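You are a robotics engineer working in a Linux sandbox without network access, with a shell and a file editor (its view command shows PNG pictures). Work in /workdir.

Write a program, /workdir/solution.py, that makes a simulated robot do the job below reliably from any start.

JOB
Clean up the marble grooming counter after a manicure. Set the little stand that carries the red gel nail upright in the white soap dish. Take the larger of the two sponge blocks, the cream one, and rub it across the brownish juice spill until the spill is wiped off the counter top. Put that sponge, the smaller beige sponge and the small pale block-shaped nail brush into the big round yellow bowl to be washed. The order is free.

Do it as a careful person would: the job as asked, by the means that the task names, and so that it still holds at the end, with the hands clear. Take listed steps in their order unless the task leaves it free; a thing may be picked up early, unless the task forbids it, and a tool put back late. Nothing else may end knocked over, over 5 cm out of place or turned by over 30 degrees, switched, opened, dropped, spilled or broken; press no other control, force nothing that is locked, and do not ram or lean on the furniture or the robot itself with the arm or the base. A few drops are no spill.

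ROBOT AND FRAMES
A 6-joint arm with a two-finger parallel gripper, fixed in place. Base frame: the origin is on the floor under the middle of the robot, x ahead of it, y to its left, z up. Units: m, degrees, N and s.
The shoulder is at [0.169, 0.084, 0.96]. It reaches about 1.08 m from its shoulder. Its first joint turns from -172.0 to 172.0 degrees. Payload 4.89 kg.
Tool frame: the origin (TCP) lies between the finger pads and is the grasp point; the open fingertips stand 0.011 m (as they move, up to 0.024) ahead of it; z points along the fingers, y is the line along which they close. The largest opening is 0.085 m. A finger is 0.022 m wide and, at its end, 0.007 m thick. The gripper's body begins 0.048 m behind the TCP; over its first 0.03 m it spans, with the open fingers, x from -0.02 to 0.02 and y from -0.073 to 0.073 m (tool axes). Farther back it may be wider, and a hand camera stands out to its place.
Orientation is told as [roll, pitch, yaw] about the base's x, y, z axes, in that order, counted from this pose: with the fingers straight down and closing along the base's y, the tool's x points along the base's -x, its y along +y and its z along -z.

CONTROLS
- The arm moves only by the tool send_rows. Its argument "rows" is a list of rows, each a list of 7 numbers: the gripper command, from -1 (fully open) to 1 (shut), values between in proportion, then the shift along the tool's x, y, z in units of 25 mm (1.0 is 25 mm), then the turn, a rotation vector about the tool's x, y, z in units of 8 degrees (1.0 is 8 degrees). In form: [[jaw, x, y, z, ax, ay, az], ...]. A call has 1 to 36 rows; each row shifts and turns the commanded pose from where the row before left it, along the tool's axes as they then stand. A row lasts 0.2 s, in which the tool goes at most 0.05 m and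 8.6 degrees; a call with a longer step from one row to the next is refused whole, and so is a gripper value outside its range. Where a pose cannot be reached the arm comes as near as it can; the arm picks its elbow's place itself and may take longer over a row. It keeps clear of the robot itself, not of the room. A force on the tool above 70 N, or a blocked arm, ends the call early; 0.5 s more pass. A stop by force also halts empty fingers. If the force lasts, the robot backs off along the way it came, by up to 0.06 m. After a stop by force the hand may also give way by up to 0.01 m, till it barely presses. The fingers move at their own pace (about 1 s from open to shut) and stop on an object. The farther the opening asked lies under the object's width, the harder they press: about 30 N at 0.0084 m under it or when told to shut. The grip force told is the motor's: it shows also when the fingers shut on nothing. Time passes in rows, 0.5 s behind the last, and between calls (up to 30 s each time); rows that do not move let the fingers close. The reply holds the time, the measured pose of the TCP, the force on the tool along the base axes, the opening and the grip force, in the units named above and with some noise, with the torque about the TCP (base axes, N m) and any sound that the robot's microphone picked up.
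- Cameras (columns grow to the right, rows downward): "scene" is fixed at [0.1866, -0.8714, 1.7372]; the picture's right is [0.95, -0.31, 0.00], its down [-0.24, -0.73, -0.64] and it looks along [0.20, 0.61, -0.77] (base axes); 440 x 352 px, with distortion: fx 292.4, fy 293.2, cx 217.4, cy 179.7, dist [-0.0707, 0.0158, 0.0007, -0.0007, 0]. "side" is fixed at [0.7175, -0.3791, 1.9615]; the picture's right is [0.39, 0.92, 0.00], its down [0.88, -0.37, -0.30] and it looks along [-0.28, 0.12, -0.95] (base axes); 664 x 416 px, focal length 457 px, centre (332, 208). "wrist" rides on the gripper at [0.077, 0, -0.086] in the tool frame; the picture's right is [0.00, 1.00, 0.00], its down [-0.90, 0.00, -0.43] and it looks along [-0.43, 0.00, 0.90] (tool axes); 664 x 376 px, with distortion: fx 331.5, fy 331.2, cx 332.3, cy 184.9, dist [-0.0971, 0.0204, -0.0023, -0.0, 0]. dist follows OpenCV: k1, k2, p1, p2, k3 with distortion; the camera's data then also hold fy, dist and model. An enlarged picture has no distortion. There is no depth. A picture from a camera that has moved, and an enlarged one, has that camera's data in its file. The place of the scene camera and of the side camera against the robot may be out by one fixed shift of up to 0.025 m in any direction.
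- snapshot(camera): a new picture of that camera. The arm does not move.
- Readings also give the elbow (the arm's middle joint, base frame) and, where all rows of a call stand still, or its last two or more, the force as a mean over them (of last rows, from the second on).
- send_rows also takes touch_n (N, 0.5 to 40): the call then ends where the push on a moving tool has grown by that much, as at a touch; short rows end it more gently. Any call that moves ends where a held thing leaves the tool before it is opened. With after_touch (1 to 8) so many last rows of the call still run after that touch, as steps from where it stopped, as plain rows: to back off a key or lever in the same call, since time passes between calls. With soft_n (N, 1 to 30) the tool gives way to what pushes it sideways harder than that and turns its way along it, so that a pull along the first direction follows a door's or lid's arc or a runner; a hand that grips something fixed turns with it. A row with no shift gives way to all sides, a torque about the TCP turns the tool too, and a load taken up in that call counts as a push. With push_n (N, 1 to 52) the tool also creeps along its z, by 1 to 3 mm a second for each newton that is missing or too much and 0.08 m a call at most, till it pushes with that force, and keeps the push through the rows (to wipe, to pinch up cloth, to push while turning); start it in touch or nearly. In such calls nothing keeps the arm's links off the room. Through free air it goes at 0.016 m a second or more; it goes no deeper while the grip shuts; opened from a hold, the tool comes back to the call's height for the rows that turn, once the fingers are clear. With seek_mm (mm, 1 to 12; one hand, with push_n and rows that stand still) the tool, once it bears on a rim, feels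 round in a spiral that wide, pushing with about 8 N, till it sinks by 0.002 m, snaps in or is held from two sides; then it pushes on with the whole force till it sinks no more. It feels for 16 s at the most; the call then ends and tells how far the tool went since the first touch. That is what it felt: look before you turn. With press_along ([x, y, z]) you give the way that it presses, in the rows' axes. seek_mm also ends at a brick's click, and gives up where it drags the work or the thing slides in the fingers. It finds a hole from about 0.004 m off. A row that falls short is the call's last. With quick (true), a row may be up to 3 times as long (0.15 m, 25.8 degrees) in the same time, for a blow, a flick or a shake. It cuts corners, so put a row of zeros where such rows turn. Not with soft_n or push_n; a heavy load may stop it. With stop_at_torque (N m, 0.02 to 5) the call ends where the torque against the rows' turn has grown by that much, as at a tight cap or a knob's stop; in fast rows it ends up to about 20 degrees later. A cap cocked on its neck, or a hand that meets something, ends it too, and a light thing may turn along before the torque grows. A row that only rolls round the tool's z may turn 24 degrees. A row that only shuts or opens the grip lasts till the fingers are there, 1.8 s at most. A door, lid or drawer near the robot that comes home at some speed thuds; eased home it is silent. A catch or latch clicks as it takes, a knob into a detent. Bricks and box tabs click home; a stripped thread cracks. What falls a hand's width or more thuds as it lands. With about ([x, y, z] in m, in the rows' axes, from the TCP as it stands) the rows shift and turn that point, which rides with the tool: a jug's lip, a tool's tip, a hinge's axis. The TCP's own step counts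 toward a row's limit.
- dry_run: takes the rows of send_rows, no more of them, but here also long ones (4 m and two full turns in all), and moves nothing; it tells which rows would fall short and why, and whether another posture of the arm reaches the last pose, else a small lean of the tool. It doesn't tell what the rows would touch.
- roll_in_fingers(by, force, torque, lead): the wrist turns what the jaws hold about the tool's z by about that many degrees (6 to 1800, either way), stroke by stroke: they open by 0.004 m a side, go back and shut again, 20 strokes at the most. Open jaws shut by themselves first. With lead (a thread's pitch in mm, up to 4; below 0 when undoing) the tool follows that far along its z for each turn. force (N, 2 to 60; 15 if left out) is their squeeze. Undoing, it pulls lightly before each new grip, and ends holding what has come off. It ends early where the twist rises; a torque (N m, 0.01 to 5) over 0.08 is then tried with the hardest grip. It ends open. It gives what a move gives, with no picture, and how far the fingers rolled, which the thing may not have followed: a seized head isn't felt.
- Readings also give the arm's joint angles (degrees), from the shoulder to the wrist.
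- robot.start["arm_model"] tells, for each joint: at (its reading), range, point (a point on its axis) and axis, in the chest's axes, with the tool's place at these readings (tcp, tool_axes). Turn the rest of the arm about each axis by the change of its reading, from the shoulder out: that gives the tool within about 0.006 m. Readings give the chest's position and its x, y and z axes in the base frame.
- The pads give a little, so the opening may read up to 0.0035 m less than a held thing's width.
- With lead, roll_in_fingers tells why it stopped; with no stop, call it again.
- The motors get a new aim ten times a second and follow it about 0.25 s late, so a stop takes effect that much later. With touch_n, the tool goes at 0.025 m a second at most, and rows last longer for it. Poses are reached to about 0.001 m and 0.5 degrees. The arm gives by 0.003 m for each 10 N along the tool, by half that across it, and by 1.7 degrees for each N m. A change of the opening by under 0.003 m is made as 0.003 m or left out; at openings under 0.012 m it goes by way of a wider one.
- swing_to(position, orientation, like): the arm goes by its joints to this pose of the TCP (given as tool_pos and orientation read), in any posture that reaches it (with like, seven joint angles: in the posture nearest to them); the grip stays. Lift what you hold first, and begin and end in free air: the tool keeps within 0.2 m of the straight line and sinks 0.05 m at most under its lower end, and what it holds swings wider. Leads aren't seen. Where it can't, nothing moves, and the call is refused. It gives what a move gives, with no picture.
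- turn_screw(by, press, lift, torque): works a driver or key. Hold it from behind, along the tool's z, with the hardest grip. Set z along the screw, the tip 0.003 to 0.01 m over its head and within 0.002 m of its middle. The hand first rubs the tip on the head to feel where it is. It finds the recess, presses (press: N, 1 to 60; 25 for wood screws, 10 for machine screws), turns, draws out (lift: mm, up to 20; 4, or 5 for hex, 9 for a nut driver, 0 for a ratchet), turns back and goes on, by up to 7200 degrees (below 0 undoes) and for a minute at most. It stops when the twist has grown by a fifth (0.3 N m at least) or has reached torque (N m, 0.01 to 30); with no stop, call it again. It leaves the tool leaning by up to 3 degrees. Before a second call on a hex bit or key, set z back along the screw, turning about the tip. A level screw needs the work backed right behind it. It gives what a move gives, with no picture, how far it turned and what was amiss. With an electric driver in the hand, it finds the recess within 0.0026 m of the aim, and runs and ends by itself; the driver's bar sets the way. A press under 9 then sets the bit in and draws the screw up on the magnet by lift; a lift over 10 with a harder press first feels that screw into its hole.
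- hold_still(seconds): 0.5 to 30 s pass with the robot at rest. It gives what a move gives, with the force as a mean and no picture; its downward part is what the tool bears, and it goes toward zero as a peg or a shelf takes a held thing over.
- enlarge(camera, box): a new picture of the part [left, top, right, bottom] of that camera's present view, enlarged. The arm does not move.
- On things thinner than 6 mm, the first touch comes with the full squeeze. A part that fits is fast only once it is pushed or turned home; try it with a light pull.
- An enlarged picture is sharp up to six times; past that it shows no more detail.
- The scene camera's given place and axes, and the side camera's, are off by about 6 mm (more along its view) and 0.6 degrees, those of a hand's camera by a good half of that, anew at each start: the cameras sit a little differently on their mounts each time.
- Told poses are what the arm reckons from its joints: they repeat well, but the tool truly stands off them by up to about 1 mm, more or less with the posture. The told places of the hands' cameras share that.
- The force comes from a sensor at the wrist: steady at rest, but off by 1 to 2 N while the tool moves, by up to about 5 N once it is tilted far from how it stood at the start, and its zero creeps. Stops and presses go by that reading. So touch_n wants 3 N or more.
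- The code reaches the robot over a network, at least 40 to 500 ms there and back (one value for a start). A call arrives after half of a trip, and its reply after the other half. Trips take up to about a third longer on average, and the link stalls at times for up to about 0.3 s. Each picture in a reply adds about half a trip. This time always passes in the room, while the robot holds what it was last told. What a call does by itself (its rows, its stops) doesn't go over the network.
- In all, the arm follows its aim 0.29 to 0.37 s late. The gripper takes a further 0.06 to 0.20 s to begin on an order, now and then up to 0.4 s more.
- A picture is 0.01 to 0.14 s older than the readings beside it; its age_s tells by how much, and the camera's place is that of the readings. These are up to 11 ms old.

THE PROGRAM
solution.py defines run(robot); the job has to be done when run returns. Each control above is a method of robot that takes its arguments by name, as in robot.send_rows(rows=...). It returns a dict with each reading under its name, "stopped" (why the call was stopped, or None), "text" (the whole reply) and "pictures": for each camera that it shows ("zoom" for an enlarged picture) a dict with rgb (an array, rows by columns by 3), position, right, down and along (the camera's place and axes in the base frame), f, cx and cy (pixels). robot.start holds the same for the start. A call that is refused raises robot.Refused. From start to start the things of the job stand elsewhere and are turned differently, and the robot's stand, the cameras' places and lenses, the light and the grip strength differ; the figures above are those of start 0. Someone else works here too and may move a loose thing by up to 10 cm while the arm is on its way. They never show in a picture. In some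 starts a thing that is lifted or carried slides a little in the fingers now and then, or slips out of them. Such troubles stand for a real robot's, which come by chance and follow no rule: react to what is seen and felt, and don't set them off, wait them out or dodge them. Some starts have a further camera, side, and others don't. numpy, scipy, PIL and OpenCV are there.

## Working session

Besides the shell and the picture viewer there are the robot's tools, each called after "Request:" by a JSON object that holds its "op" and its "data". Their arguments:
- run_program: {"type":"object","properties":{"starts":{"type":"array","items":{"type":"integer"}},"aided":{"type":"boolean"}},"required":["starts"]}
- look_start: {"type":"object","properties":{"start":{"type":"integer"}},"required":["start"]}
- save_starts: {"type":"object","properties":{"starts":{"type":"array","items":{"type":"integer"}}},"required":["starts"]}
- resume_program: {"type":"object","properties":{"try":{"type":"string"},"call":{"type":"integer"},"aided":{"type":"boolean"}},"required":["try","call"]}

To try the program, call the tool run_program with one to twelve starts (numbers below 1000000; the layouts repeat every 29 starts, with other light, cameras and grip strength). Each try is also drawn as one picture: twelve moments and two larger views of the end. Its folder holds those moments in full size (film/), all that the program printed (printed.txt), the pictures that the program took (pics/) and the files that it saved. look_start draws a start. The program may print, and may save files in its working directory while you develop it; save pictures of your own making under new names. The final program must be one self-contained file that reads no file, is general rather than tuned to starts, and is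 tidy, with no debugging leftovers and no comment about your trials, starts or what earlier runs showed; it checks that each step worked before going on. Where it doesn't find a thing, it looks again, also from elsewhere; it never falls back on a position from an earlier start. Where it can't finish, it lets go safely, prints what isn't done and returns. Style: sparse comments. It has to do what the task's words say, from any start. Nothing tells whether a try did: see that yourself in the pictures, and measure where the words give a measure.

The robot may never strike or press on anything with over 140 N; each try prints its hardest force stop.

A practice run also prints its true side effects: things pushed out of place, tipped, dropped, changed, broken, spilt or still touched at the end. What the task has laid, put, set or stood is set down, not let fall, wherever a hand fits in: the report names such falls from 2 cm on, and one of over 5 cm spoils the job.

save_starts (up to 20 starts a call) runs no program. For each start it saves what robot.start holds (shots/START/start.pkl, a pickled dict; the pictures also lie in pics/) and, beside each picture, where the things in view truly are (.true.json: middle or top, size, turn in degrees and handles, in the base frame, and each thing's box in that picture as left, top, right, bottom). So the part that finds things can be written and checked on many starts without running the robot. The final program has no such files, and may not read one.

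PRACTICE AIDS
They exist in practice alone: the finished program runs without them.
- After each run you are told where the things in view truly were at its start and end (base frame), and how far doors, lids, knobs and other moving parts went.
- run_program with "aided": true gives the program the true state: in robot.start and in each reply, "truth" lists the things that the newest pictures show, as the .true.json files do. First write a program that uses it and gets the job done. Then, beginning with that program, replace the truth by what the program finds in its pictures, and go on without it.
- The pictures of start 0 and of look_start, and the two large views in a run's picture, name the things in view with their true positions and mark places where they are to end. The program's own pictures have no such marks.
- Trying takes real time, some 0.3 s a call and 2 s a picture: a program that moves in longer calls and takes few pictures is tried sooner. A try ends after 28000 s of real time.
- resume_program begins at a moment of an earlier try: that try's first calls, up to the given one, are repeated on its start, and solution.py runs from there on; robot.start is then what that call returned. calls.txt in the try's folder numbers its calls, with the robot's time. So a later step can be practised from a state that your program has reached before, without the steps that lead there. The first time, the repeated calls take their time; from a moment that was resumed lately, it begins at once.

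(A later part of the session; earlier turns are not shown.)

```bash
cd /workdir && cat src/40_arm.py src/45_eyes.py
```

```text
class Mishap(Exception):
    """A step went wrong in a way that a new look and a new attempt may mend."""


class Arm:
    def __init__(self, robot, world):
        self.robot, self.world, self.frame, self.state = robot, world, world.frame, robot.start
        self.opening = FULL_OPENING
        self.load = None

    @property
    def pose(self):
        turn = Rotation.from_matrix(self.frame.axes.T) * Rotation.from_euler('xyz', self.state['orientation'], degrees=True)
        yaw, pitch, roll = turn.as_euler('ZYX', degrees=True)
        joints = self.state['joint angles']
        level = joints[0] - joints[-1] - bearing(self.frame.axes[:, 0])
        return np.array([*self.frame.point(self.state['tool_pos']), level + wrap(yaw - level), pitch, roll])

    @property
    def width(self):
        return float(np.clip(self.state['gripper_width'], 0, FULL_OPENING))

    @property
    def hand(self):
        balls = hand_balls(self.width)
        return balls if self.load is None else np.concatenate([balls, self.load.balls])

    def holds(self):
        return self.width > 0.006 and self.state['grasp_force'] > 1.2

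    def rows(self, way, step, turn):
        jaw, rows = 1 - 2 * self.opening / FULL_OPENING, []
        for leg in zip([self.pose, *way], way):
            poses = between(np.array(leg), step, turn)
            axes = tool_axes(poses)
            shifts = np.einsum('ni,nij->nj', np.diff(poses[:, :3], axis=0), axes[:-1])
            turns = Rotation.from_matrix(axes[:-1].swapaxes(1, 2) @ axes[1:]).as_rotvec(degrees=True)
            rows += [[jaw, *shift, *turn] for shift, turn in zip((shifts / 0.025).tolist(), (turns / 8).tolist())]
            rows.append([jaw] + [0.0] * 6)
        return rows

    def reaches(self, way):
        rows = [row for row in self.rows(way, 0.12, 30) if any(row[1:])]
        return not rows or 'fall short' not in self.robot.dry_run(rows=rows[:36])['text']

    def follow(self, way, step=0.03, **options):
        """Go through the poses. Returns whether a touch, if one was asked for, ended the move."""
        rows = self.rows(way, step, 8)
        for first in range(0, len(rows), 36):
            self.state = self.robot.send_rows(rows=rows[first:first + 36], **options)
            stopped = self.state['stopped']
            log('stop', stopped) if stopped else None  # DEV
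            if self.load is not None and not self.holds():
                raise Mishap('it slipped out of the fingers')
            if stopped and 'touch_n' in options:
                return True
            if stopped:
                raise Mishap('the arm was stopped')
        return False

    def travel(self, goal):
        for way in itertools.islice(self.world.route(self.pose, goal, self.hand, self.load is not None), 3):
            if self.reaches(way[1:]):
                self.follow(way[1:])
                return True
        return False

    def grip(self, opening):
        self.opening = float(np.clip(opening, 0, FULL_OPENING))
        self.state = self.robot.send_rows(rows=[[1 - 2 * self.opening / FULL_OPENING] + [0.0] * 6])

    def withdraw(self, distance=0.07):
        """Leave backward or upward, whichever is freer."""
        pose = self.pose
        ends = [backed(pose, distance), shifted(pose, distance * UP)]
        rooms = [self.world.room(np.linspace(pose, end, 12)[1:], self.hand, top=False) for end in ends]
        self.follow([ends[np.argmax([room.min() + room.mean() for room in rooms])]], 0.012)
FIXTURES = ('bowl', 'flosser', 'lamp', 'heater', 'teal stand')
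WASHED = ('brush', 'small sponge', 'large sponge')
VESSEL = {'stand': 'dish', **dict.fromkeys(WASHED, 'bowl')}
FLOOR = {'bowl': 0.004, 'dish': 0.005}
BOWL_FLOOR = 0.004
HOVER = 0.07
LIKELY, SURE = 0.35, 0.5


class Eyes:
    def __init__(self, robot, arm):
        self.robot, self.arm, self.world, self.frame = robot, arm, arm.world, arm.frame
        self.low, self.high = np.array([-0.55, -0.5]), np.array([0.9, 0.0])
        self.surveyed, self.stain = [], []

    def snapshot(self):
        picture = self.robot.snapshot(camera='wrist')['pictures']['wrist']
        keep(picture, self.arm, self.frame)  # DEV
        return View(picture, self.frame, carried(self.arm.pose, self.arm.hand))

    def sees(self, view, points, but=()):
        col, row = np.moveaxis(view.project(points).round(), -1, 0)
        shown = view.valid[row.clip(0, view.valid.shape[0] - 1).astype(int), col.clip(0, view.valid.shape[1] - 1).astype(int)]
        return (shown > 0) & self.faces(view, points, but)

    def faces(self, view, points, but):
        eye = view.camera()[0]
        return (np.linalg.norm((points - eye)[..., :2], axis=-1) < 0.5) & self.world.in_sight(eye, points, but)

    def look_at(self, target, distance, earlier=(), but=()):
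        """Take a picture of the target from a free place, if possible from another side than the earlier ones."""
        here = self.arm.pose
        slant = np.radians(17 if self.arm.load is None else 6)
        options = combinations(here[3] + np.arange(-320, 321, 20), (-30, -15, 0, 15, 30), (-20, 0, 20), (1, 1.25, 1.6))
        poses = np.pad(options[:, :3], ((0, 0), (3, 0)))
        axes = tool_axes(poses)
        rays = axes @ (-np.sin(slant), 0, np.cos(slant))
        eyes = target - rays * distance * options[:, 3:]
        poses[:, :3] = eyes - axes @ HAND_CAMERA
        cost = np.linalg.norm(poses[:, :3] - here[:3], axis=1) + 0.0015 * abs(poses - here)[:, 3:].sum(1)
        cost += 0.002 * abs(options[:, 1:3]).sum(1) + 0.8 * options[:, 3] + 3 * (0.85 + rays[:, 2]).clip(0)
        for view in earlier:
            if self.sees(view, target, but):
                cost += 0.8 * (1 - np.linalg.norm(rays - unit(target - view.camera()[0]), axis=1) / 0.45).clip(0) / len(earlier) ** 0.5
        order = np.flatnonzero(posture(self.frame, poses)[0])
        order = order[self.world.in_sight(eyes[order], target, but)]
        around = target + np.pad(0.015 * direction(np.arange(0, 360, 90)), ((0, 0), (0, 1)))
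        cost[order] += 0.3 * (~self.world.in_sight(eyes[order, None], around, but)).sum(1)
        order = order[np.argsort(cost[order])][:300]
        for i in order[self.world.room(poses[order], self.arm.hand) > 0.022][:8]:
            if self.arm.travel(poses[i]):
                return self.snapshot()
        return None

    def survey(self):
        """Set the frame from the first pictures, then map the counter from well above it."""
        start = self.robot.start['pictures']
        first = [View(start['wrist'], self.frame, carried(self.arm.pose, self.arm.hand)),
                 View(start['scene'], self.frame, np.zeros((0, 4)))]
        align_frame(first, self.frame, np.arange(0, 360, 1.0))
        views = self.surveyed = first[:1]
        for x, y in ((0, -0.3), (-0.12, -0.33), (-0.28, -0.18), (-0.05, -0.15), (0.15, -0.3), (0.3, -0.18),
                     (0.45, -0.32), (0.65, -0.25), (0.5, -0.15)):
            views += filter(None, [self.look_at(np.array([x, y, 0]), 0.44, views)])
        for _ in range(2):
            align_frame(views, self.frame, np.arange(-3, 3.1, 0.2))
            calibrate(views, self.frame)
        self.frame.marble = marble_tint(views)
        log('frame', bearing(self.frame.axes[:, 0]), self.frame.origin, self.frame.mount, len(views))  # DEV
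        for name in (*FIXTURES, 'dish', 'large sponge', 'small sponge', 'stand', 'brush'):
            thing = self.recognise(name, views, self.low, self.high, variants=1)
            if thing.score < LIKELY and name in FIXTURES:
                thing = self.search(name, views=views, looks=6)
            if thing and thing.score >= LIKELY:
                self.world.put(name, thing)
        if not {'flosser', 'lamp'} <= self.world.things.keys():
            return False
        del self.world.bodies['unsurveyed']
        self.world.bodies['clutter'] = find_clutter(views, self.world, self.low, self.high)
        return True

    def recognise(self, name, views, low, high, variants=3):
        """The best fit of the named thing between two corners."""
        things = self.world.things
        low, high = np.maximum(low[:2], self.low), np.minimum(high[:2], self.high)
        if name == 'dish':
            return logged(name, find_dish(views, low, high))  # DEV
        shapes = SHAPES[name][:variants]
        loose = [things[other].points for other in (*WASHED, 'stand', 'teal stand') if other in things and other != name]
        bowl = [things['bowl'].points] if 'bowl' in things and name != 'bowl' else []

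        def sees(view, point):
            return view.depth(point) > 0.05 and self.faces(view, point, [name, 'clutter', *WASHED])

        def others(colour):
            return loose + bowl * (colour not in ('red', 'pale')) + self.stain * (colour == 'brown')

        best = find(views, shapes, low, high, sees, others)
        if name in FIXTURES:
            return logged(name, best)  # DEV
        ground = self.world.ground(best.place, (*WASHED, 'stand', 'teal stand', 'clutter'))
        if ground and best.score > LIKELY / 2:
            best = find(views, shapes, best.place - 0.02, best.place + 0.02, sees, others, ground)
        if name in WASHED and bowl and (abs(things['bowl'].place[:2] - (low + high) / 2) < (high - low) / 2 + 0.05).all():
            middle = things['bowl'].place
            for z in [BOWL_FLOOR] + [things[other].points[:, 2].max() for other in WASHED if other != name and self.in_bowl(other)]:
                fit = find(views, [pale_top(shape) for shape in shapes], middle - 0.05, middle + 0.05, sees, others, z)
                if fit.score > best.score and np.linalg.norm((fit.place - middle)[:2]) < 0.065:
                    best = fit
        return logged(name, best)  # DEV

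    def in_bowl(self, name):
        things = self.world.things
        return name in things and 'bowl' in things and things[name].place[2] >= BOWL_FLOOR and \
            np.linalg.norm((things[name].place - things['bowl'].place)[:2]) < 0.065

    def inspect(self, name, guess):
        """Confirm a thing near the guess by two close pictures that agree."""
        views = []
        for _ in range(4):
            view = self.look_at(guess.middle, 0.2 + 1.5 * guess.shape.radius, views, [name])
            if view is None:
                return None
            views = [*views[-1:], view]
            window = guess.place - 0.12, guess.place + 0.12
            if len(views) == 2 and (thing := self.recognise(name, views, *window)).score >= SURE:
                return thing
            if (thing := self.recognise(name, [view], *window)).score >= LIKELY:
                guess = thing
            elif len(views) == 2:
                return None
        return None

    def search(self, name, near=None, views=(), looks=16):
        """Look over the counter, first near the given place and wherever the pictures so far don't reach."""
        grid, views = Grid(self.low, self.high, 0.02), list(views)
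        cells = np.pad(grid.point(grid.cells), ((0, 0), (0, 0), (0, 1)), constant_values=0.025)
        but = (name, 'unsurveyed')
        wanted = 1.0 * (self.world.gaps(np.pad(cells, ((0, 0), (0, 0), (0, 1)))[..., None, :], but) > 0.008)
        if near is not None:
            wanted *= 0.01 + np.exp(-np.linalg.norm(cells - near, axis=-1) / 0.1)
        for view in views:
            wanted[self.sees(view, cells, but)] *= 0.15
        for _ in range(looks):
            target = cells.reshape(-1, 3)[np.argmax(wanted * abs(ndimage.uniform_filter(wanted, 7, mode='constant')) ** 0.5)]
            view = self.look_at(target, 0.33, views, but)
            wanted[np.linalg.norm(cells - target, axis=-1) < 0.05] *= 0.3
            if view is not None:
                views.append(view)
                wanted[self.sees(view, cells, but)] *= 0.15
                guess = self.recognise(name, [view], self.low, self.high)
                if guess.score >= LIKELY and (thing := self.inspect(name, guess)):
                    return thing
        return None

    def locate(self, name):
        """Find a thing afresh and enter it in the world."""
        guess = self.world.things.get(name)
        if guess is None:
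            thing = self.search(name, views=self.surveyed)
        else:
            thing = self.inspect(name, guess) or self.search(name, guess.place)
        if thing is not None:
            self.world.put(name, thing)
        return thing
```

```bash
cd /workdir && cat src/48_plan.py src/50_job.py
```

```text
class Grasp:
    """A way to hold a thing: the tool's pose, the openings, and the thing's points in the tool frame."""

    def __init__(self, thing, pose, width, opening, low):
        self.thing, self.pose, self.width, self.opening, self.low = thing, pose, width, opening, low
        points = thing.shape.points
        points = np.concatenate([points, points * (0, 1, 1), points * (1, 0, 1)])
        points = points[np.unique(np.round(points / 0.005), axis=0, return_index=True)[1]]
        self.balls = np.pad((thing.world(points) - pose[:3]) @ tool_axes(pose), ((0, 0), (0, 1)))
        self.middle = (thing.middle - pose[:3]) @ tool_axes(pose)

    def poses_over(self, spots, turns):
        """Poses that put the thing's middle over the spots, with its lowest point at their height."""
        poses = np.pad(turns, ((0, 0), (3, 0)))
        axes = tool_axes(poses)
        poses[:, :2] = spots[:, :2] - (axes @ self.middle)[:, :2]
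        poses[:, 2] = spots[:, 2] - (axes[:, 2] @ self.balls[:, :3].T).min(1)
        return poses

    def thing_at(self, pose):
        turn = pose[3] - self.pose[3]
        middle = pose[:3] + tool_axes(pose) @ self.middle
        place = middle + about_z(turn) @ (self.thing.place - self.thing.middle)
        return Found(self.thing.shape, place, self.thing.yaw + turn, 0.0)


def grips_of(name, thing):
    """Yields the turn from the thing's yaw, the span, the gripped width, the band of heights gripped,
    the height of the pads' lowest corner, and a cost."""
    length, width, height = np.ptp(thing.shape.points, axis=0)
    if name == 'stand':
        for turn in (-30, -15, 0, 15, 30):
            yield turn, 0.0132 + 0.0128 * abs(direction(turn)[1]), 0.0132, (0.028, 0.032), 0.011, 0.012 * abs(turn)
        for turn in range(0, 180, 15):
            yield turn, 0.034, 0.034, (0, 0.005), 0.001, 0.8
        return
    low = 0.001 if name == 'brush' else max(0.009, height - 0.035)
    band = (0, 0.007 if name == 'brush' and thing.shape is SHAPES[name][0] else height)
    yield 0, width, width, band, low, 0.0
    yield 90, length, length, band, low, 0.3 + (length > 0.07)


def grasps_of(name, thing, world):
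    """Free grasps of the thing, the best first."""
    pad = combinations(np.linspace(-0.011, 0.011, 23), [0], np.linspace(-0.036, 0, 37))
    rolls = (0, -8, 8) if 'sponge' in name else (0,)
    ranked = []
    for turn, span, width, band, low, cost in grips_of(name, thing):
        poses = []
        for pitch, roll in combinations(range(-50, 51, 10), rolls):
            axes = tool_axes([0, 0, 0, 0, pitch, roll])
            points = (pad + fingertip(width) * UP) @ axes.T
            lift = low + abs(axes[2, 1]) * width / 2 - points[:, 2].min()
            gripped = points[(points[:, 2] + lift >= band[0]) & (points[:, 2] + lift <= band[1])].mean(0)
            for yaw in thing.yaw + turn + np.arange(-540, 361, 180):
                poses.append([*(thing.middle - about_z(yaw) @ gripped)[:2], thing.place[2] + lift, yaw, pitch, roll])
        poses = np.array(poses)
        for slack, extra in ((0.011, 0), (0.005, 0.25)):
            opening = min(span + 2 * slack, FULL_OPENING)
            rooms = np.minimum(*(world.room(poses, hand_balls(w), [name], top=False) for w in (opening, width)))
            costs = cost + extra + abs(poses[:, 4:]) @ (0.012, 0.04) + 70 * (0.014 - rooms).clip(0)
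            ranked += [(c, room, pose, width, opening, low) for c, room, pose in zip(costs, rooms, poses) if room > 0]
    for _, room, *grasp in sorted(ranked, key=lambda item: item[0]):
        grasp = Grasp(thing, *grasp)
        line = np.linspace(grasp.pose, backed(grasp.pose, HOVER), 12)
        hand = np.concatenate([hand_balls(grasp.opening), grasp.balls])
        rooms = world.room(line, hand_balls(grasp.opening), [name], top=False)
        if rooms.min() >= min(room, 0.008) - 0.002 and world.room(line[-1:], hand, [name])[0] > 0.008:
            log('grasp', name, grasp.pose, 'w', grasp.width, grasp.opening, 'room', room, _)  # DEV
            yield grasp


def overlap(points, things):
    """Per row of points, the share that lies over one of the things, and the top of the highest such thing."""
    share, top = np.zeros((2, len(points)))
    for thing in things:
        local = (points - thing.middle) @ about_z(thing.yaw)
        over = (abs(local[..., :2]) < np.ptp(thing.shape.points, axis=0)[:2] / 2 + 0.002).all(-1).mean(1)
        share, top = share + over, np.maximum(top, (over > 0) * thing.points[:, 2].max())
    return share, top


def places_for(name, grasp, world, contents, yaw_now):
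    """Poses that set the held thing down in its vessel, each with a hover above it, the best first."""
    vessel = world.things[VESSEL[name]]
    if name == 'stand':
        offsets, eased = combinations((-0.008, 0, 0.008), [0]), (0, 8)
    else:
        offsets = np.concatenate([r * direction(np.arange(0, 360, 20 if r else 360)) for r in (0, 0.01, 0.018, 0.026, 0.033, 0.04)])
        eased = (0, 15, 30)
    pitch, roll = grasp.pose[4:]
    pitches = {np.sign(pitch) * max(abs(pitch) - by, 0) for by in eased}
    options = combinations(range(len(offsets)), vessel.yaw + np.arange(-360, 360, 15), pitches)
    offsets = offsets[options[:, 0].astype(int)]
    spots = vessel.world(np.column_stack([offsets, np.full(len(offsets), FLOOR[VESSEL[name]])]))
    poses = grasp.poses_over(spots, np.column_stack([options[:, 1:], np.zeros(len(options))]))
    points = carried(poses, grasp.balls)[..., :3]
    cost = 0.02 * abs(poses[:, 4] - pitch) + 0.0007 * abs(poses[:, 3] - yaw_now)
    if name == 'stand':
        cost += 20 * abs(offsets[:, 0])
    else:
        share, top = overlap(points, contents)
        poses[:, 2] += (top - BOWL_FLOOR).clip(0)
        cost += 4 * share + 25 * top
        if name != 'large sponge':  # keep one side of the floor free for it
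            side = unit(np.mean([thing.middle for thing in contents], 0) - vessel.place * (1, 1, 0))[:2] if contents else (0, 1)
            cost -= 25 * ((points - vessel.place)[..., :2] @ unit(np.array(side, float))).min(1)
        cost[np.linalg.norm((points - vessel.place)[..., :2], axis=-1).max(1) > 0.063] = np.inf
    order = np.flatnonzero(np.isfinite(cost) & posture(world.frame, poses)[0])
    order = order[np.argsort(cost[order])]
    opened = hand_balls(min(grasp.width + 0.009, FULL_OPENING))
    rise = vessel.points[:, 2].max() + 0.024 - FLOOR[VESSEL[name]]
    for batch in np.array_split(order, len(order) // 200 + 1):
        for pose in poses[batch[world.room(shifted(poses[batch], 0.005 * UP), opened, [name, *WASHED], top=False) > 0.005]]:
            hover = shifted(pose, rise * UP)
            if world.room(np.linspace(pose, hover, 12)[1:], opened, [name, *WASHED], top=False).min() > 0.004 and \
                    world.room(hover[None], np.concatenate([opened, grasp.balls]), [name])[0] > 0.008:
                yield pose, hover


def strokes_over(stain, grasp, world, hand, yaw_now):
    """Ways that rub the held sponge to and fro over all of the stain, the best first."""
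    half = np.ptp(grasp.balls[:, :2], axis=0) / 2
    ranked = []
    for yaw, beyond in combinations(yaw_now + np.arange(-180, 181, 15), (0.03, 0.02, 0.01)):
        local = stain @ about_z(yaw)[:2, :2]
        low, high = local.min(0), local.max(0)
        inset = np.minimum(half - beyond * np.array([0.6, 1]), (high - low) / 2 - (0, 0.012))
        low, high = low + inset, high - inset
        lanes = np.linspace(low[0], high[0], int(np.ceil((high[0] - low[0]) / (0.6 * half[0]))) + 1)
        spots = np.array([(x, y, 0) for x in lanes for y in (low[1], high[1], low[1])]) @ about_z(yaw).T
        way = grasp.poses_over(spots, np.tile([yaw, grasp.pose[4], 0], (len(spots), 1)))
        poses = between(way, 0.02, 8)
        room = world.room(np.concatenate([poses, shifted(way[[0, -1]], 0.05 * UP)]), hand, top=False).min()
        if room > 0.003:
            ranked.append((70 * max(0.015 - room, 0) - 40 * beyond + 0.002 * abs(yaw - yaw_now), way))
    return [way for _, way in sorted(ranked, key=lambda item: item[0])]
class Job:
    def __init__(self, robot):
        self.world = World(Frame())
        self.arm = Arm(robot, self.world)
        self.eyes = Eyes(robot, self.arm)
        self.done = dict.fromkeys(('brush', 'small sponge', 'stand', 'spill', 'large sponge'), False)
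        self.spill = None

    def contents(self, but):
        return [self.world.things[name] for name in WASHED if name != but and self.eyes.in_bowl(name)]

    def at_goal(self, name):
        if name in WASHED:
            return self.eyes.in_bowl(name) and (name != 'large sponge' or self.done['spill'])
        stand, dish = self.world.things[name], self.world.things['dish']
        offset = (stand.place - dish.place) @ about_z(dish.yaw)
        return stand.shape is SHAPES[name][0] and np.hypot(offset[0] / 0.025, offset[1] / 0.016) < 1

    def still_there(self, name, tolerance):
        """Check from where the hand is that a thing lies as it was found."""
        known, view = self.world.things[name], self.eyes.snapshot()
        if self.eyes.faces(view, known.points, [name]).mean() < 0.6:
            return True
        thing = self.eyes.recognise(name, [view], known.place - 0.02, known.place + 0.02)
        turn = abs(wrap((thing.yaw - known.yaw) * 2)) / 2 if name in VESSEL else 0
        log('moved?', name, thing.place - known.place, turn)  # DEV
        return thing.score >= LIKELY and np.linalg.norm((thing.middle - known.middle)[:2]) < tolerance and turn < 20

    def pick(self, name):
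        arm, thing = self.arm, self.world.things[name]
        for grasp in itertools.islice(grasps_of(name, thing, self.world), 25):
            hover = backed(grasp.pose, HOVER)
            if next(places_for(name, grasp, self.world, self.contents(name), grasp.pose[3]), None):
                arm.grip(grasp.opening)
                if arm.travel(hover) and arm.reaches([grasp.pose]):
                    break
        else:
            raise Mishap('no free grasp')
        if not self.still_there(name, 0.004):
            raise Mishap('it lies elsewhere')
        feel = grasp.low < 0.003
        arm.follow([backed(grasp.pose, 0.04)], 0.012)
        touched = arm.follow([backed(grasp.pose, -0.004 * feel)], 0.003, touch_n=4)
        log('down', name, touched, arm.pose - grasp.pose)  # DEV
        if arm.pose[2] > grasp.pose[2] + 0.004:
            raise Mishap('the fingers met something')
        if touched:
            arm.follow([shifted(arm.pose, (0.0015 + fingertip(grasp.width) - fingertip(grasp.opening)) * UP)])
        arm.grip(0.6 * grasp.width if 'sponge' in name else 0)
        log('grip', arm.width, arm.state['grasp_force'])  # DEV
        if not arm.holds() or 'sponge' not in name and not -0.004 < arm.width - grasp.width < 0.007:
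            arm.grip(grasp.opening)
            raise Mishap('the grip missed')
        arm.load = Grasp(thing, arm.pose, grasp.width, grasp.opening, grasp.low)
        del self.world.bodies[name]
        arm.follow([shifted(arm.pose, 0.003 * UP), hover], 0.012)

    def place(self, name):
        arm, vessel = self.arm, VESSEL[name]
        for pose, hover in itertools.islice(places_for(name, arm.load, self.world, self.contents(name), arm.pose[3]), 8):
            if arm.travel(hover) and arm.reaches([pose]):
                break
        else:
            raise Mishap('no free place')
        if not self.still_there(vessel, 0.006):
            self.eyes.locate(vessel)
            raise Mishap(f'the {vessel} stands elsewhere')
        touched = arm.follow([shifted(pose, -(arm.load.low + 0.02) * UP)], 0.003, touch_n=3.5)
        log('set', name, touched, pose, arm.pose - pose)  # DEV
        if not touched or arm.pose[2] > pose[2] + (0.025 if name == 'stand' else 0.04):
            arm.follow([hover], 0.012)
            self.eyes.locate(vessel)
            raise Mishap('it did not come to rest in its place')
        self.let_go(name)

    def put_back(self, name):
        """Set the held thing down where it was taken, or else right below."""
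        arm, taken = self.arm, self.arm.load.pose
        if arm.travel(backed(taken, HOVER)):
            arm.follow([backed(taken, 0.015)], 0.003, touch_n=4)
        arm.follow([shifted(arm.pose, -arm.pose[2] * UP)], 0.003, touch_n=4)
        self.let_go(name)

    def let_go(self, name):
        arm, load = self.arm, self.arm.load
        thing, arm.load = load.thing_at(arm.pose), None
        arm.grip(load.width + 0.009)
        arm.withdraw(0.09)
        self.world.put(name, thing)

    def find_spill(self):
        grid = Grid(self.eyes.low, self.eyes.high, 0.002)
        views = list(self.eyes.surveyed)
        labels, count = ndimage.label(find_stain(views, self.world, grid, 0.25)[0])
        sizes = np.bincount(labels.ravel())[1:]
        return grid.point(grid.cells[labels == sizes.argmax() + 1])

    def wipe(self):
        arm = self.arm
        stain = self.spill
        grid = Grid(stain.min(0) - 0.04, stain.max(0) + 0.04, 0.0015)
        middle = np.append(stain.mean(0), 0)
        for _ in range(5):
            for way in strokes_over(stain, arm.load, self.world, arm.hand, arm.pose[3])[:6]:
                if arm.travel(shifted(way[0], 0.04 * UP)):
                    break
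            else:
                raise Mishap('no room to wipe')
            touched = arm.follow([shifted(way[0], -0.012 * UP)], 0.003, touch_n=3.5)
            log('wipe', touched, way[0], arm.pose - way[0], len(way))  # DEV
            for pose in way[1:]:
                arm.follow([np.array([*pose[:2], arm.pose[2], *pose[3:]])], 0.015, push_n=6)
                log('  ', arm.pose[2], arm.state['contact_force'], arm.state['grasp_force'])  # DEV
            arm.follow([shifted(arm.pose, 0.05 * UP)], 0.015)
            views = []
            for _ in range(2):
                views += filter(None, [self.eyes.look_at(middle, 0.27, views)])
            left, seen = find_stain(views, self.world, grid, 0.09)
            log('left', left.sum(), seen.mean())  # DEV
            if left.sum() < 10:
                self.done['spill'] = True
                return
            stain = grid.point(grid.cells[left])

    def recover(self, name):
        arm = self.arm
        if arm.load is not None and not arm.holds():
            self.world.things[name] = arm.load.thing_at(arm.pose)
            self.world.things[name].place[2] = 0
            arm.load = None
        if arm.pose[2] < 0.08:
            arm.withdraw(0.05)

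    def clear_away(self, name):
        arm = self.arm
        for _ in range(10):
            try:
                if arm.load is None:
                    if not (VESSEL[name] in self.world.things or self.eyes.locate(VESSEL[name])) or not self.eyes.locate(name):
                        return
                    self.done[name] = self.at_goal(name)
                    if self.done[name]:
                        return
                    self.pick(name)
                if name == 'large sponge' and not self.done['spill']:
                    self.wipe()
                self.place(name)
            except Mishap as mishap:
                log('MISHAP', name, mishap, self.arm.pose, self.arm.width, self.arm.state['grasp_force'])  # DEV
                self.recover(name)
        if arm.load is not None:
            self.put_back(name)

    def work(self):
        if not self.eyes.survey():
            return
        self.spill = self.find_spill()
        self.eyes.stain = [np.pad(self.spill, ((0, 0), (0, 1)))]
        log('spill', self.spill.min(0), self.spill.max(0))  # DEV
        for name in ('brush', 'small sponge', 'stand', 'large sponge'):
            self.clear_away(name)


def run(robot):
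    job = Job(robot)
    ROBOT.append(job)  # DEV
    try:
        job.work()
    finally:  # DEV
        pickle.dump(KEPT, open('kept.pkl', 'wb'))  # DEV
    print(job.done)
```

```bash
cd /workdir && cat dev/build.py dev/devhead.py dev/sub.py dev/load.py dev/kept.py dev/mont.py; ls runs; ls dev; cat runs/009_start8/log.txt | grep -v ' pic \| see \|moved?\|stop stopped' | head -60
```

```text
import glob,re,sys
parts=[open(f).read().strip('\n') for f in sorted(glob.glob('src/*.py'))]
if 'final' in sys.argv:
    out=[]
    for l in '\n\n\n'.join(parts).split('\n'):
        if l.endswith('# DEV'):
            m=re.match(r'(\s*)return logged\(name, (.*)\)  # DEV',l)
            if m: out.append(f'{m[1]}return {m[2]}')
        else: out.append(l)
    open('solution.py','w').write('\n'.join(out)+'\n')
else:
    parts.insert(1,open('dev/devhead.py').read())
    open('solution.py','w').write('\n\n\n'.join(parts)+'\n')
import pickle, time, copy
np.set_printoptions(precision=4, suppress=True, linewidth=160)
ROBOT, KEPT, LOG = [], [], open('log.txt', 'w')
def log(*a):
    t = ROBOT[0].arm.state['t'] if ROBOT else 0
    print('%5.0f' % t, *[('%.4g' % x) if isinstance(x, float) else x for x in a], file=LOG, flush=True)
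def logged(name, f):
    sh = SHAPES.get(name, [])
    log('  see', len(KEPT) - 1, name, sh.index(f.shape) if f.shape in sh else 'p', '%.2f' % f.score, f.place.round(3), int(f.yaw))
    return f
def keep(picture, arm, frame):
    KEPT.append(dict(picture=picture, pose=arm.pose, hand=arm.hand, state={k: v for k, v in arm.state.items() if k != 'pictures'},
                     frame=dict(frame.__dict__), things={k: (f.place, f.yaw) for k, f in arm.world.things.items()}))
    log('pic', len(KEPT) - 1, arm.pose.round(2))
def sub(f,*pairs):
    f='/workdir/src/'+f; s=open(f).read()
    for a,b in pairs:
        assert s.count(a)==1,(f,a,s.count(a))
        s=s.replace(a,b)
    open(f,'w').write(s)
import sys,pickle,glob,time;sys.path.insert(0,'dev')
from mont import mont
import numpy as np
for f in sorted(glob.glob('src/*.py')): exec(compile(open(f).read(),f,'exec'))
log=lambda *a:None; logged=lambda n,f:f; keep=lambda *a:None
np.set_printoptions(precision=4,suppress=True,linewidth=160)
STARTS=(0,2,4,5,7,8,9,10,12,14,16,18)
def mkview(p,r,F):
    R=F.axes.T@Rotation.from_euler('xyz',r['orientation'],degrees=True).as_matrix()@FINGERS_DOWN
    h=hand_balls(min(r['gripper_width'],0.085)); h[:,:3]=F.point(r['tool_pos'])+h[:,:3]@R.T
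    return View(p,F,h)
def load(s):
    D=pickle.load(open(f'runs/005_start{s}/shots.pkl','rb'))
    F=Frame(); V=[]; last=None
    for t,p,r in D['shots']:
        last=r or last; v=mkview(p,last,F); v.tag=t; V.append(v)
    T={}
    for t in D['things']: T.setdefault(t['name'],t)
    return D,F,V,T
def loadc(s):
    D,F,V,T=load(s); F.axes,F.origin,F.mount=pickle.load(open(f'dev/frame{s}.pkl','rb'))
    P={k:F.point(t.get('centre',t.get('top'))) for k,t in T.items()}
    return D,F,V,T,P
def overlay(v,founds,im=None,k=1):
    im=cv2.resize(v.rgb[...,::-1],None,fx=k,fy=k,interpolation=cv2.INTER_CUBIC) if im is None else im
    for f in founds:
        for c,p in f.shape.parts:
            q=f.world(p)
            if v.depth(q).min()>.02: cv2.polylines(im,[cv2.convexHull((((v.project(q)+.5)*k-.5)*16).astype(np.int32))],True,(0,255,0),1,cv2.LINE_AA,4)
    return im
def true_found(F,T,k,shape):
    t=T[k]; p=F.point(t['centre'])*[1,1,0]
    if 'corners' in t:
        c=F.point(t['corners']); e=max((c[1]-c[0],c[2]-c[1]),key=np.linalg.norm); yaw=bearing(e)
    else: yaw=t['yaw']-bearing(F.axes[:,0])+(90 if 'nail s' in k else 0)
    return Found(shape,p,yaw,1)
exec(open('dev/load.py').read())
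def kept(run):
    K=pickle.load(open(f'runs/{run}/kept.pkl','rb')); F=Frame(); F.__dict__.update(K[-1]['frame'])
    V=[]
    for k in K:
        G=Frame(); G.__dict__.update(k['frame'])
        h=carried(k['pose'],k['hand']); h[:,:3]=F.point(G.origin+h[:,:3]@G.axes.T)
        V.append(View(k['picture'],F,h))
    return K,F,V
def show(V,idx,cols=3,scale=.7,out='dev/m1.png'):
    mont([(V[i].rgb[...,::-1]*(0.6+0.4*V[i].valid[...,None])).astype(np.uint8) for i in idx],out,cols,scale,list(idx))
if __name__=='__main__' and len(sys.argv)>2 and sys.argv[0].endswith('kept.py'):
    K,F,V=kept(sys.argv[1]); show(V,[int(a) for a in sys.argv[2:]])
class FakeArm:
    def __init__(s,W): s.world=W; s.frame=W.frame; s.load=None
def offline(run,n=9):
    K,F,V=kept(run); W=World(F); E=Eyes(None,FakeArm(W)); E.surveyed=V[:n]
    for name in (*FIXTURES,'dish','large sponge','small sponge','stand','brush'):
        t=E.recognise(name,V[:n],E.low,E.high,variants=1)
        if t.score>LIKELY: W.put(name,t)
    del W.bodies['unsurveyed']; W.bodies['clutter']=find_clutter(V[:n],W,E.low,E.high)
    return K,F,V,W,E
import sys,cv2,numpy as np
def mont(files,out,cols,scale=1.0,labels=None):
    ims=[cv2.imread(f) if isinstance(f,str) else f for f in files]
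    h=max(i.shape[0] for i in ims);w=max(i.shape[1] for i in ims)
    rows=(len(ims)+cols-1)//cols
    M=np.zeros((rows*h,cols*w,3),np.uint8)
    for k,i in enumerate(ims):
        i=i.copy()
        if labels: cv2.putText(i,str(labels[k]),(4,16),0,0.55,(0,0,255),2)
        M[k//cols*h:k//cols*h+i.shape[0],k%cols*w:k%cols*w+i.shape[1]]=i
    if scale!=1: M=cv2.resize(M,None,fx=scale,fy=scale,interpolation=cv2.INTER_AREA if scale<1 else cv2.INTER_CUBIC)
    cv2.imwrite(out,M)
002_start10
003_start3
004_start6
005_start0
005_start10
005_start12
005_start14
005_start16
005_start18
005_start2
005_start4
005_start5
005_start7
005_start8
005_start9
006_start0
007_start18
008_start0
009_start0
009_start4
009_start6
009_start8
base.py
build.py
cam.py
collect.py
devhead.py
frame0.pkl
frame10.pkl
frame12.pkl
frame14.pkl
frame16.pkl
frame18.pkl
frame2.pkl
frame4.pkl
frame5.pkl
frame7.pkl
frame8.pkl
frame9.pkl
kept.py
load.py
m1.png
m2.png
mont.py
sub.py
t1.py
t10.py
t11.py
t12.py
t13.py
t14.py
t15.py
t16.py
t17.py
t18.py
t2.py
t3.py
t4.py
t5.py
t6.py
t7.py
t8.py
t9.py
   29 frame 45 [ 0.2687 -0.2687  0.8383] [ 0.0006  0.0009 -0.0039 -0.0056  0.0021  0.0008] 10
   29 spill [-0.06 -0.17] [ 0.016 -0.072]
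   55 grasp brush [   0.4497   -0.2109    0.0272 -118.       20.        0.    ] w 0.024 0.046 room 0.006536 0.7625
   72 down brush False [ 0.0003 -0.0006 -0.0016  0.2    -0.4     0.3   ]
   74 grip 0.0239 27.3
   90 set brush True [   0.5171   -0.086     0.0309 -165.       19.3       0.    ] [-0.0001  0.0001  0.0015 -0.1     0.2    -0.2   ]
  109 grasp small sponge [   0.1502   -0.1208    0.0314 -159.        0.        0.    ] w 0.041 0.063 room 0.03 0
  123 down small sponge False [-0.0008  0.0002 -0.0007  0.1    -0.5     0.3   ]
  125 grip 0.0262 4.5
  151 set small sponge True [   0.5224   -0.1289    0.0355 -210.       -0.        0.    ] [ 0.0002  0.0005 -0.0019  0.2     0.1    -0.1   ]
  170 grasp stand [   0.334    -0.147     0.0352 -140.        0.        0.    ] w 0.0132 0.0352 room 0.02241 0
  184 down stand False [ 0.0002 -0.0006 -0.0008 -0.      0.1     0.    ]
  186 grip 0.0125 28.2
  200 set stand True [  -0.1818   -0.0815    0.0394 -135.        0.1       0.    ] [-0.0002 -0.0003 -0.0011  0.2    -0.     -0.1   ]
  220 grasp large sponge [-0.1009 -0.4207  0.0278 -5.      0.      0.    ] w 0.061 0.083 room 0.01331 0.04858
  239 down large sponge False [ 0.0001  0.0008 -0.0003 -0.1    -0.2     0.1   ]
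  241 grip 0.0384 6.8
  252 wipe True [-0.0442 -0.1671  0.029  -4.7    -0.2     0.    ] [ 0.0003 -0.001   0.0016  0.      0.1     0.1   ] 9
  255    0.02643 [2.1, -2.3, 3.4] 6.9
  257    0.02513 [-2.1, 3.0, 6.0] 7.7
  259    0.02513 [-2.8, -1.0, 4.1] 6.9
  261    0.02453 [3.2, -3.1, 6.5] 8
  264    0.02443 [-3.0, 2.5, 5.9] 7.5
  265    0.02413 [-2.9, -1.3, 5.5] 7.5
  268    0.02433 [3.1, -4.0, 6.3] 7.7
  270    0.02433 [-2.8, 4.4, 7.6] 7.3
  277 left 0 0.7293
  292 set large sponge True [ 0.52   -0.1185  0.061   0.     -0.2     0.    ] [ 0.0003 -0.0005 -0.0058 -0.1     0.1     0.    ]
```

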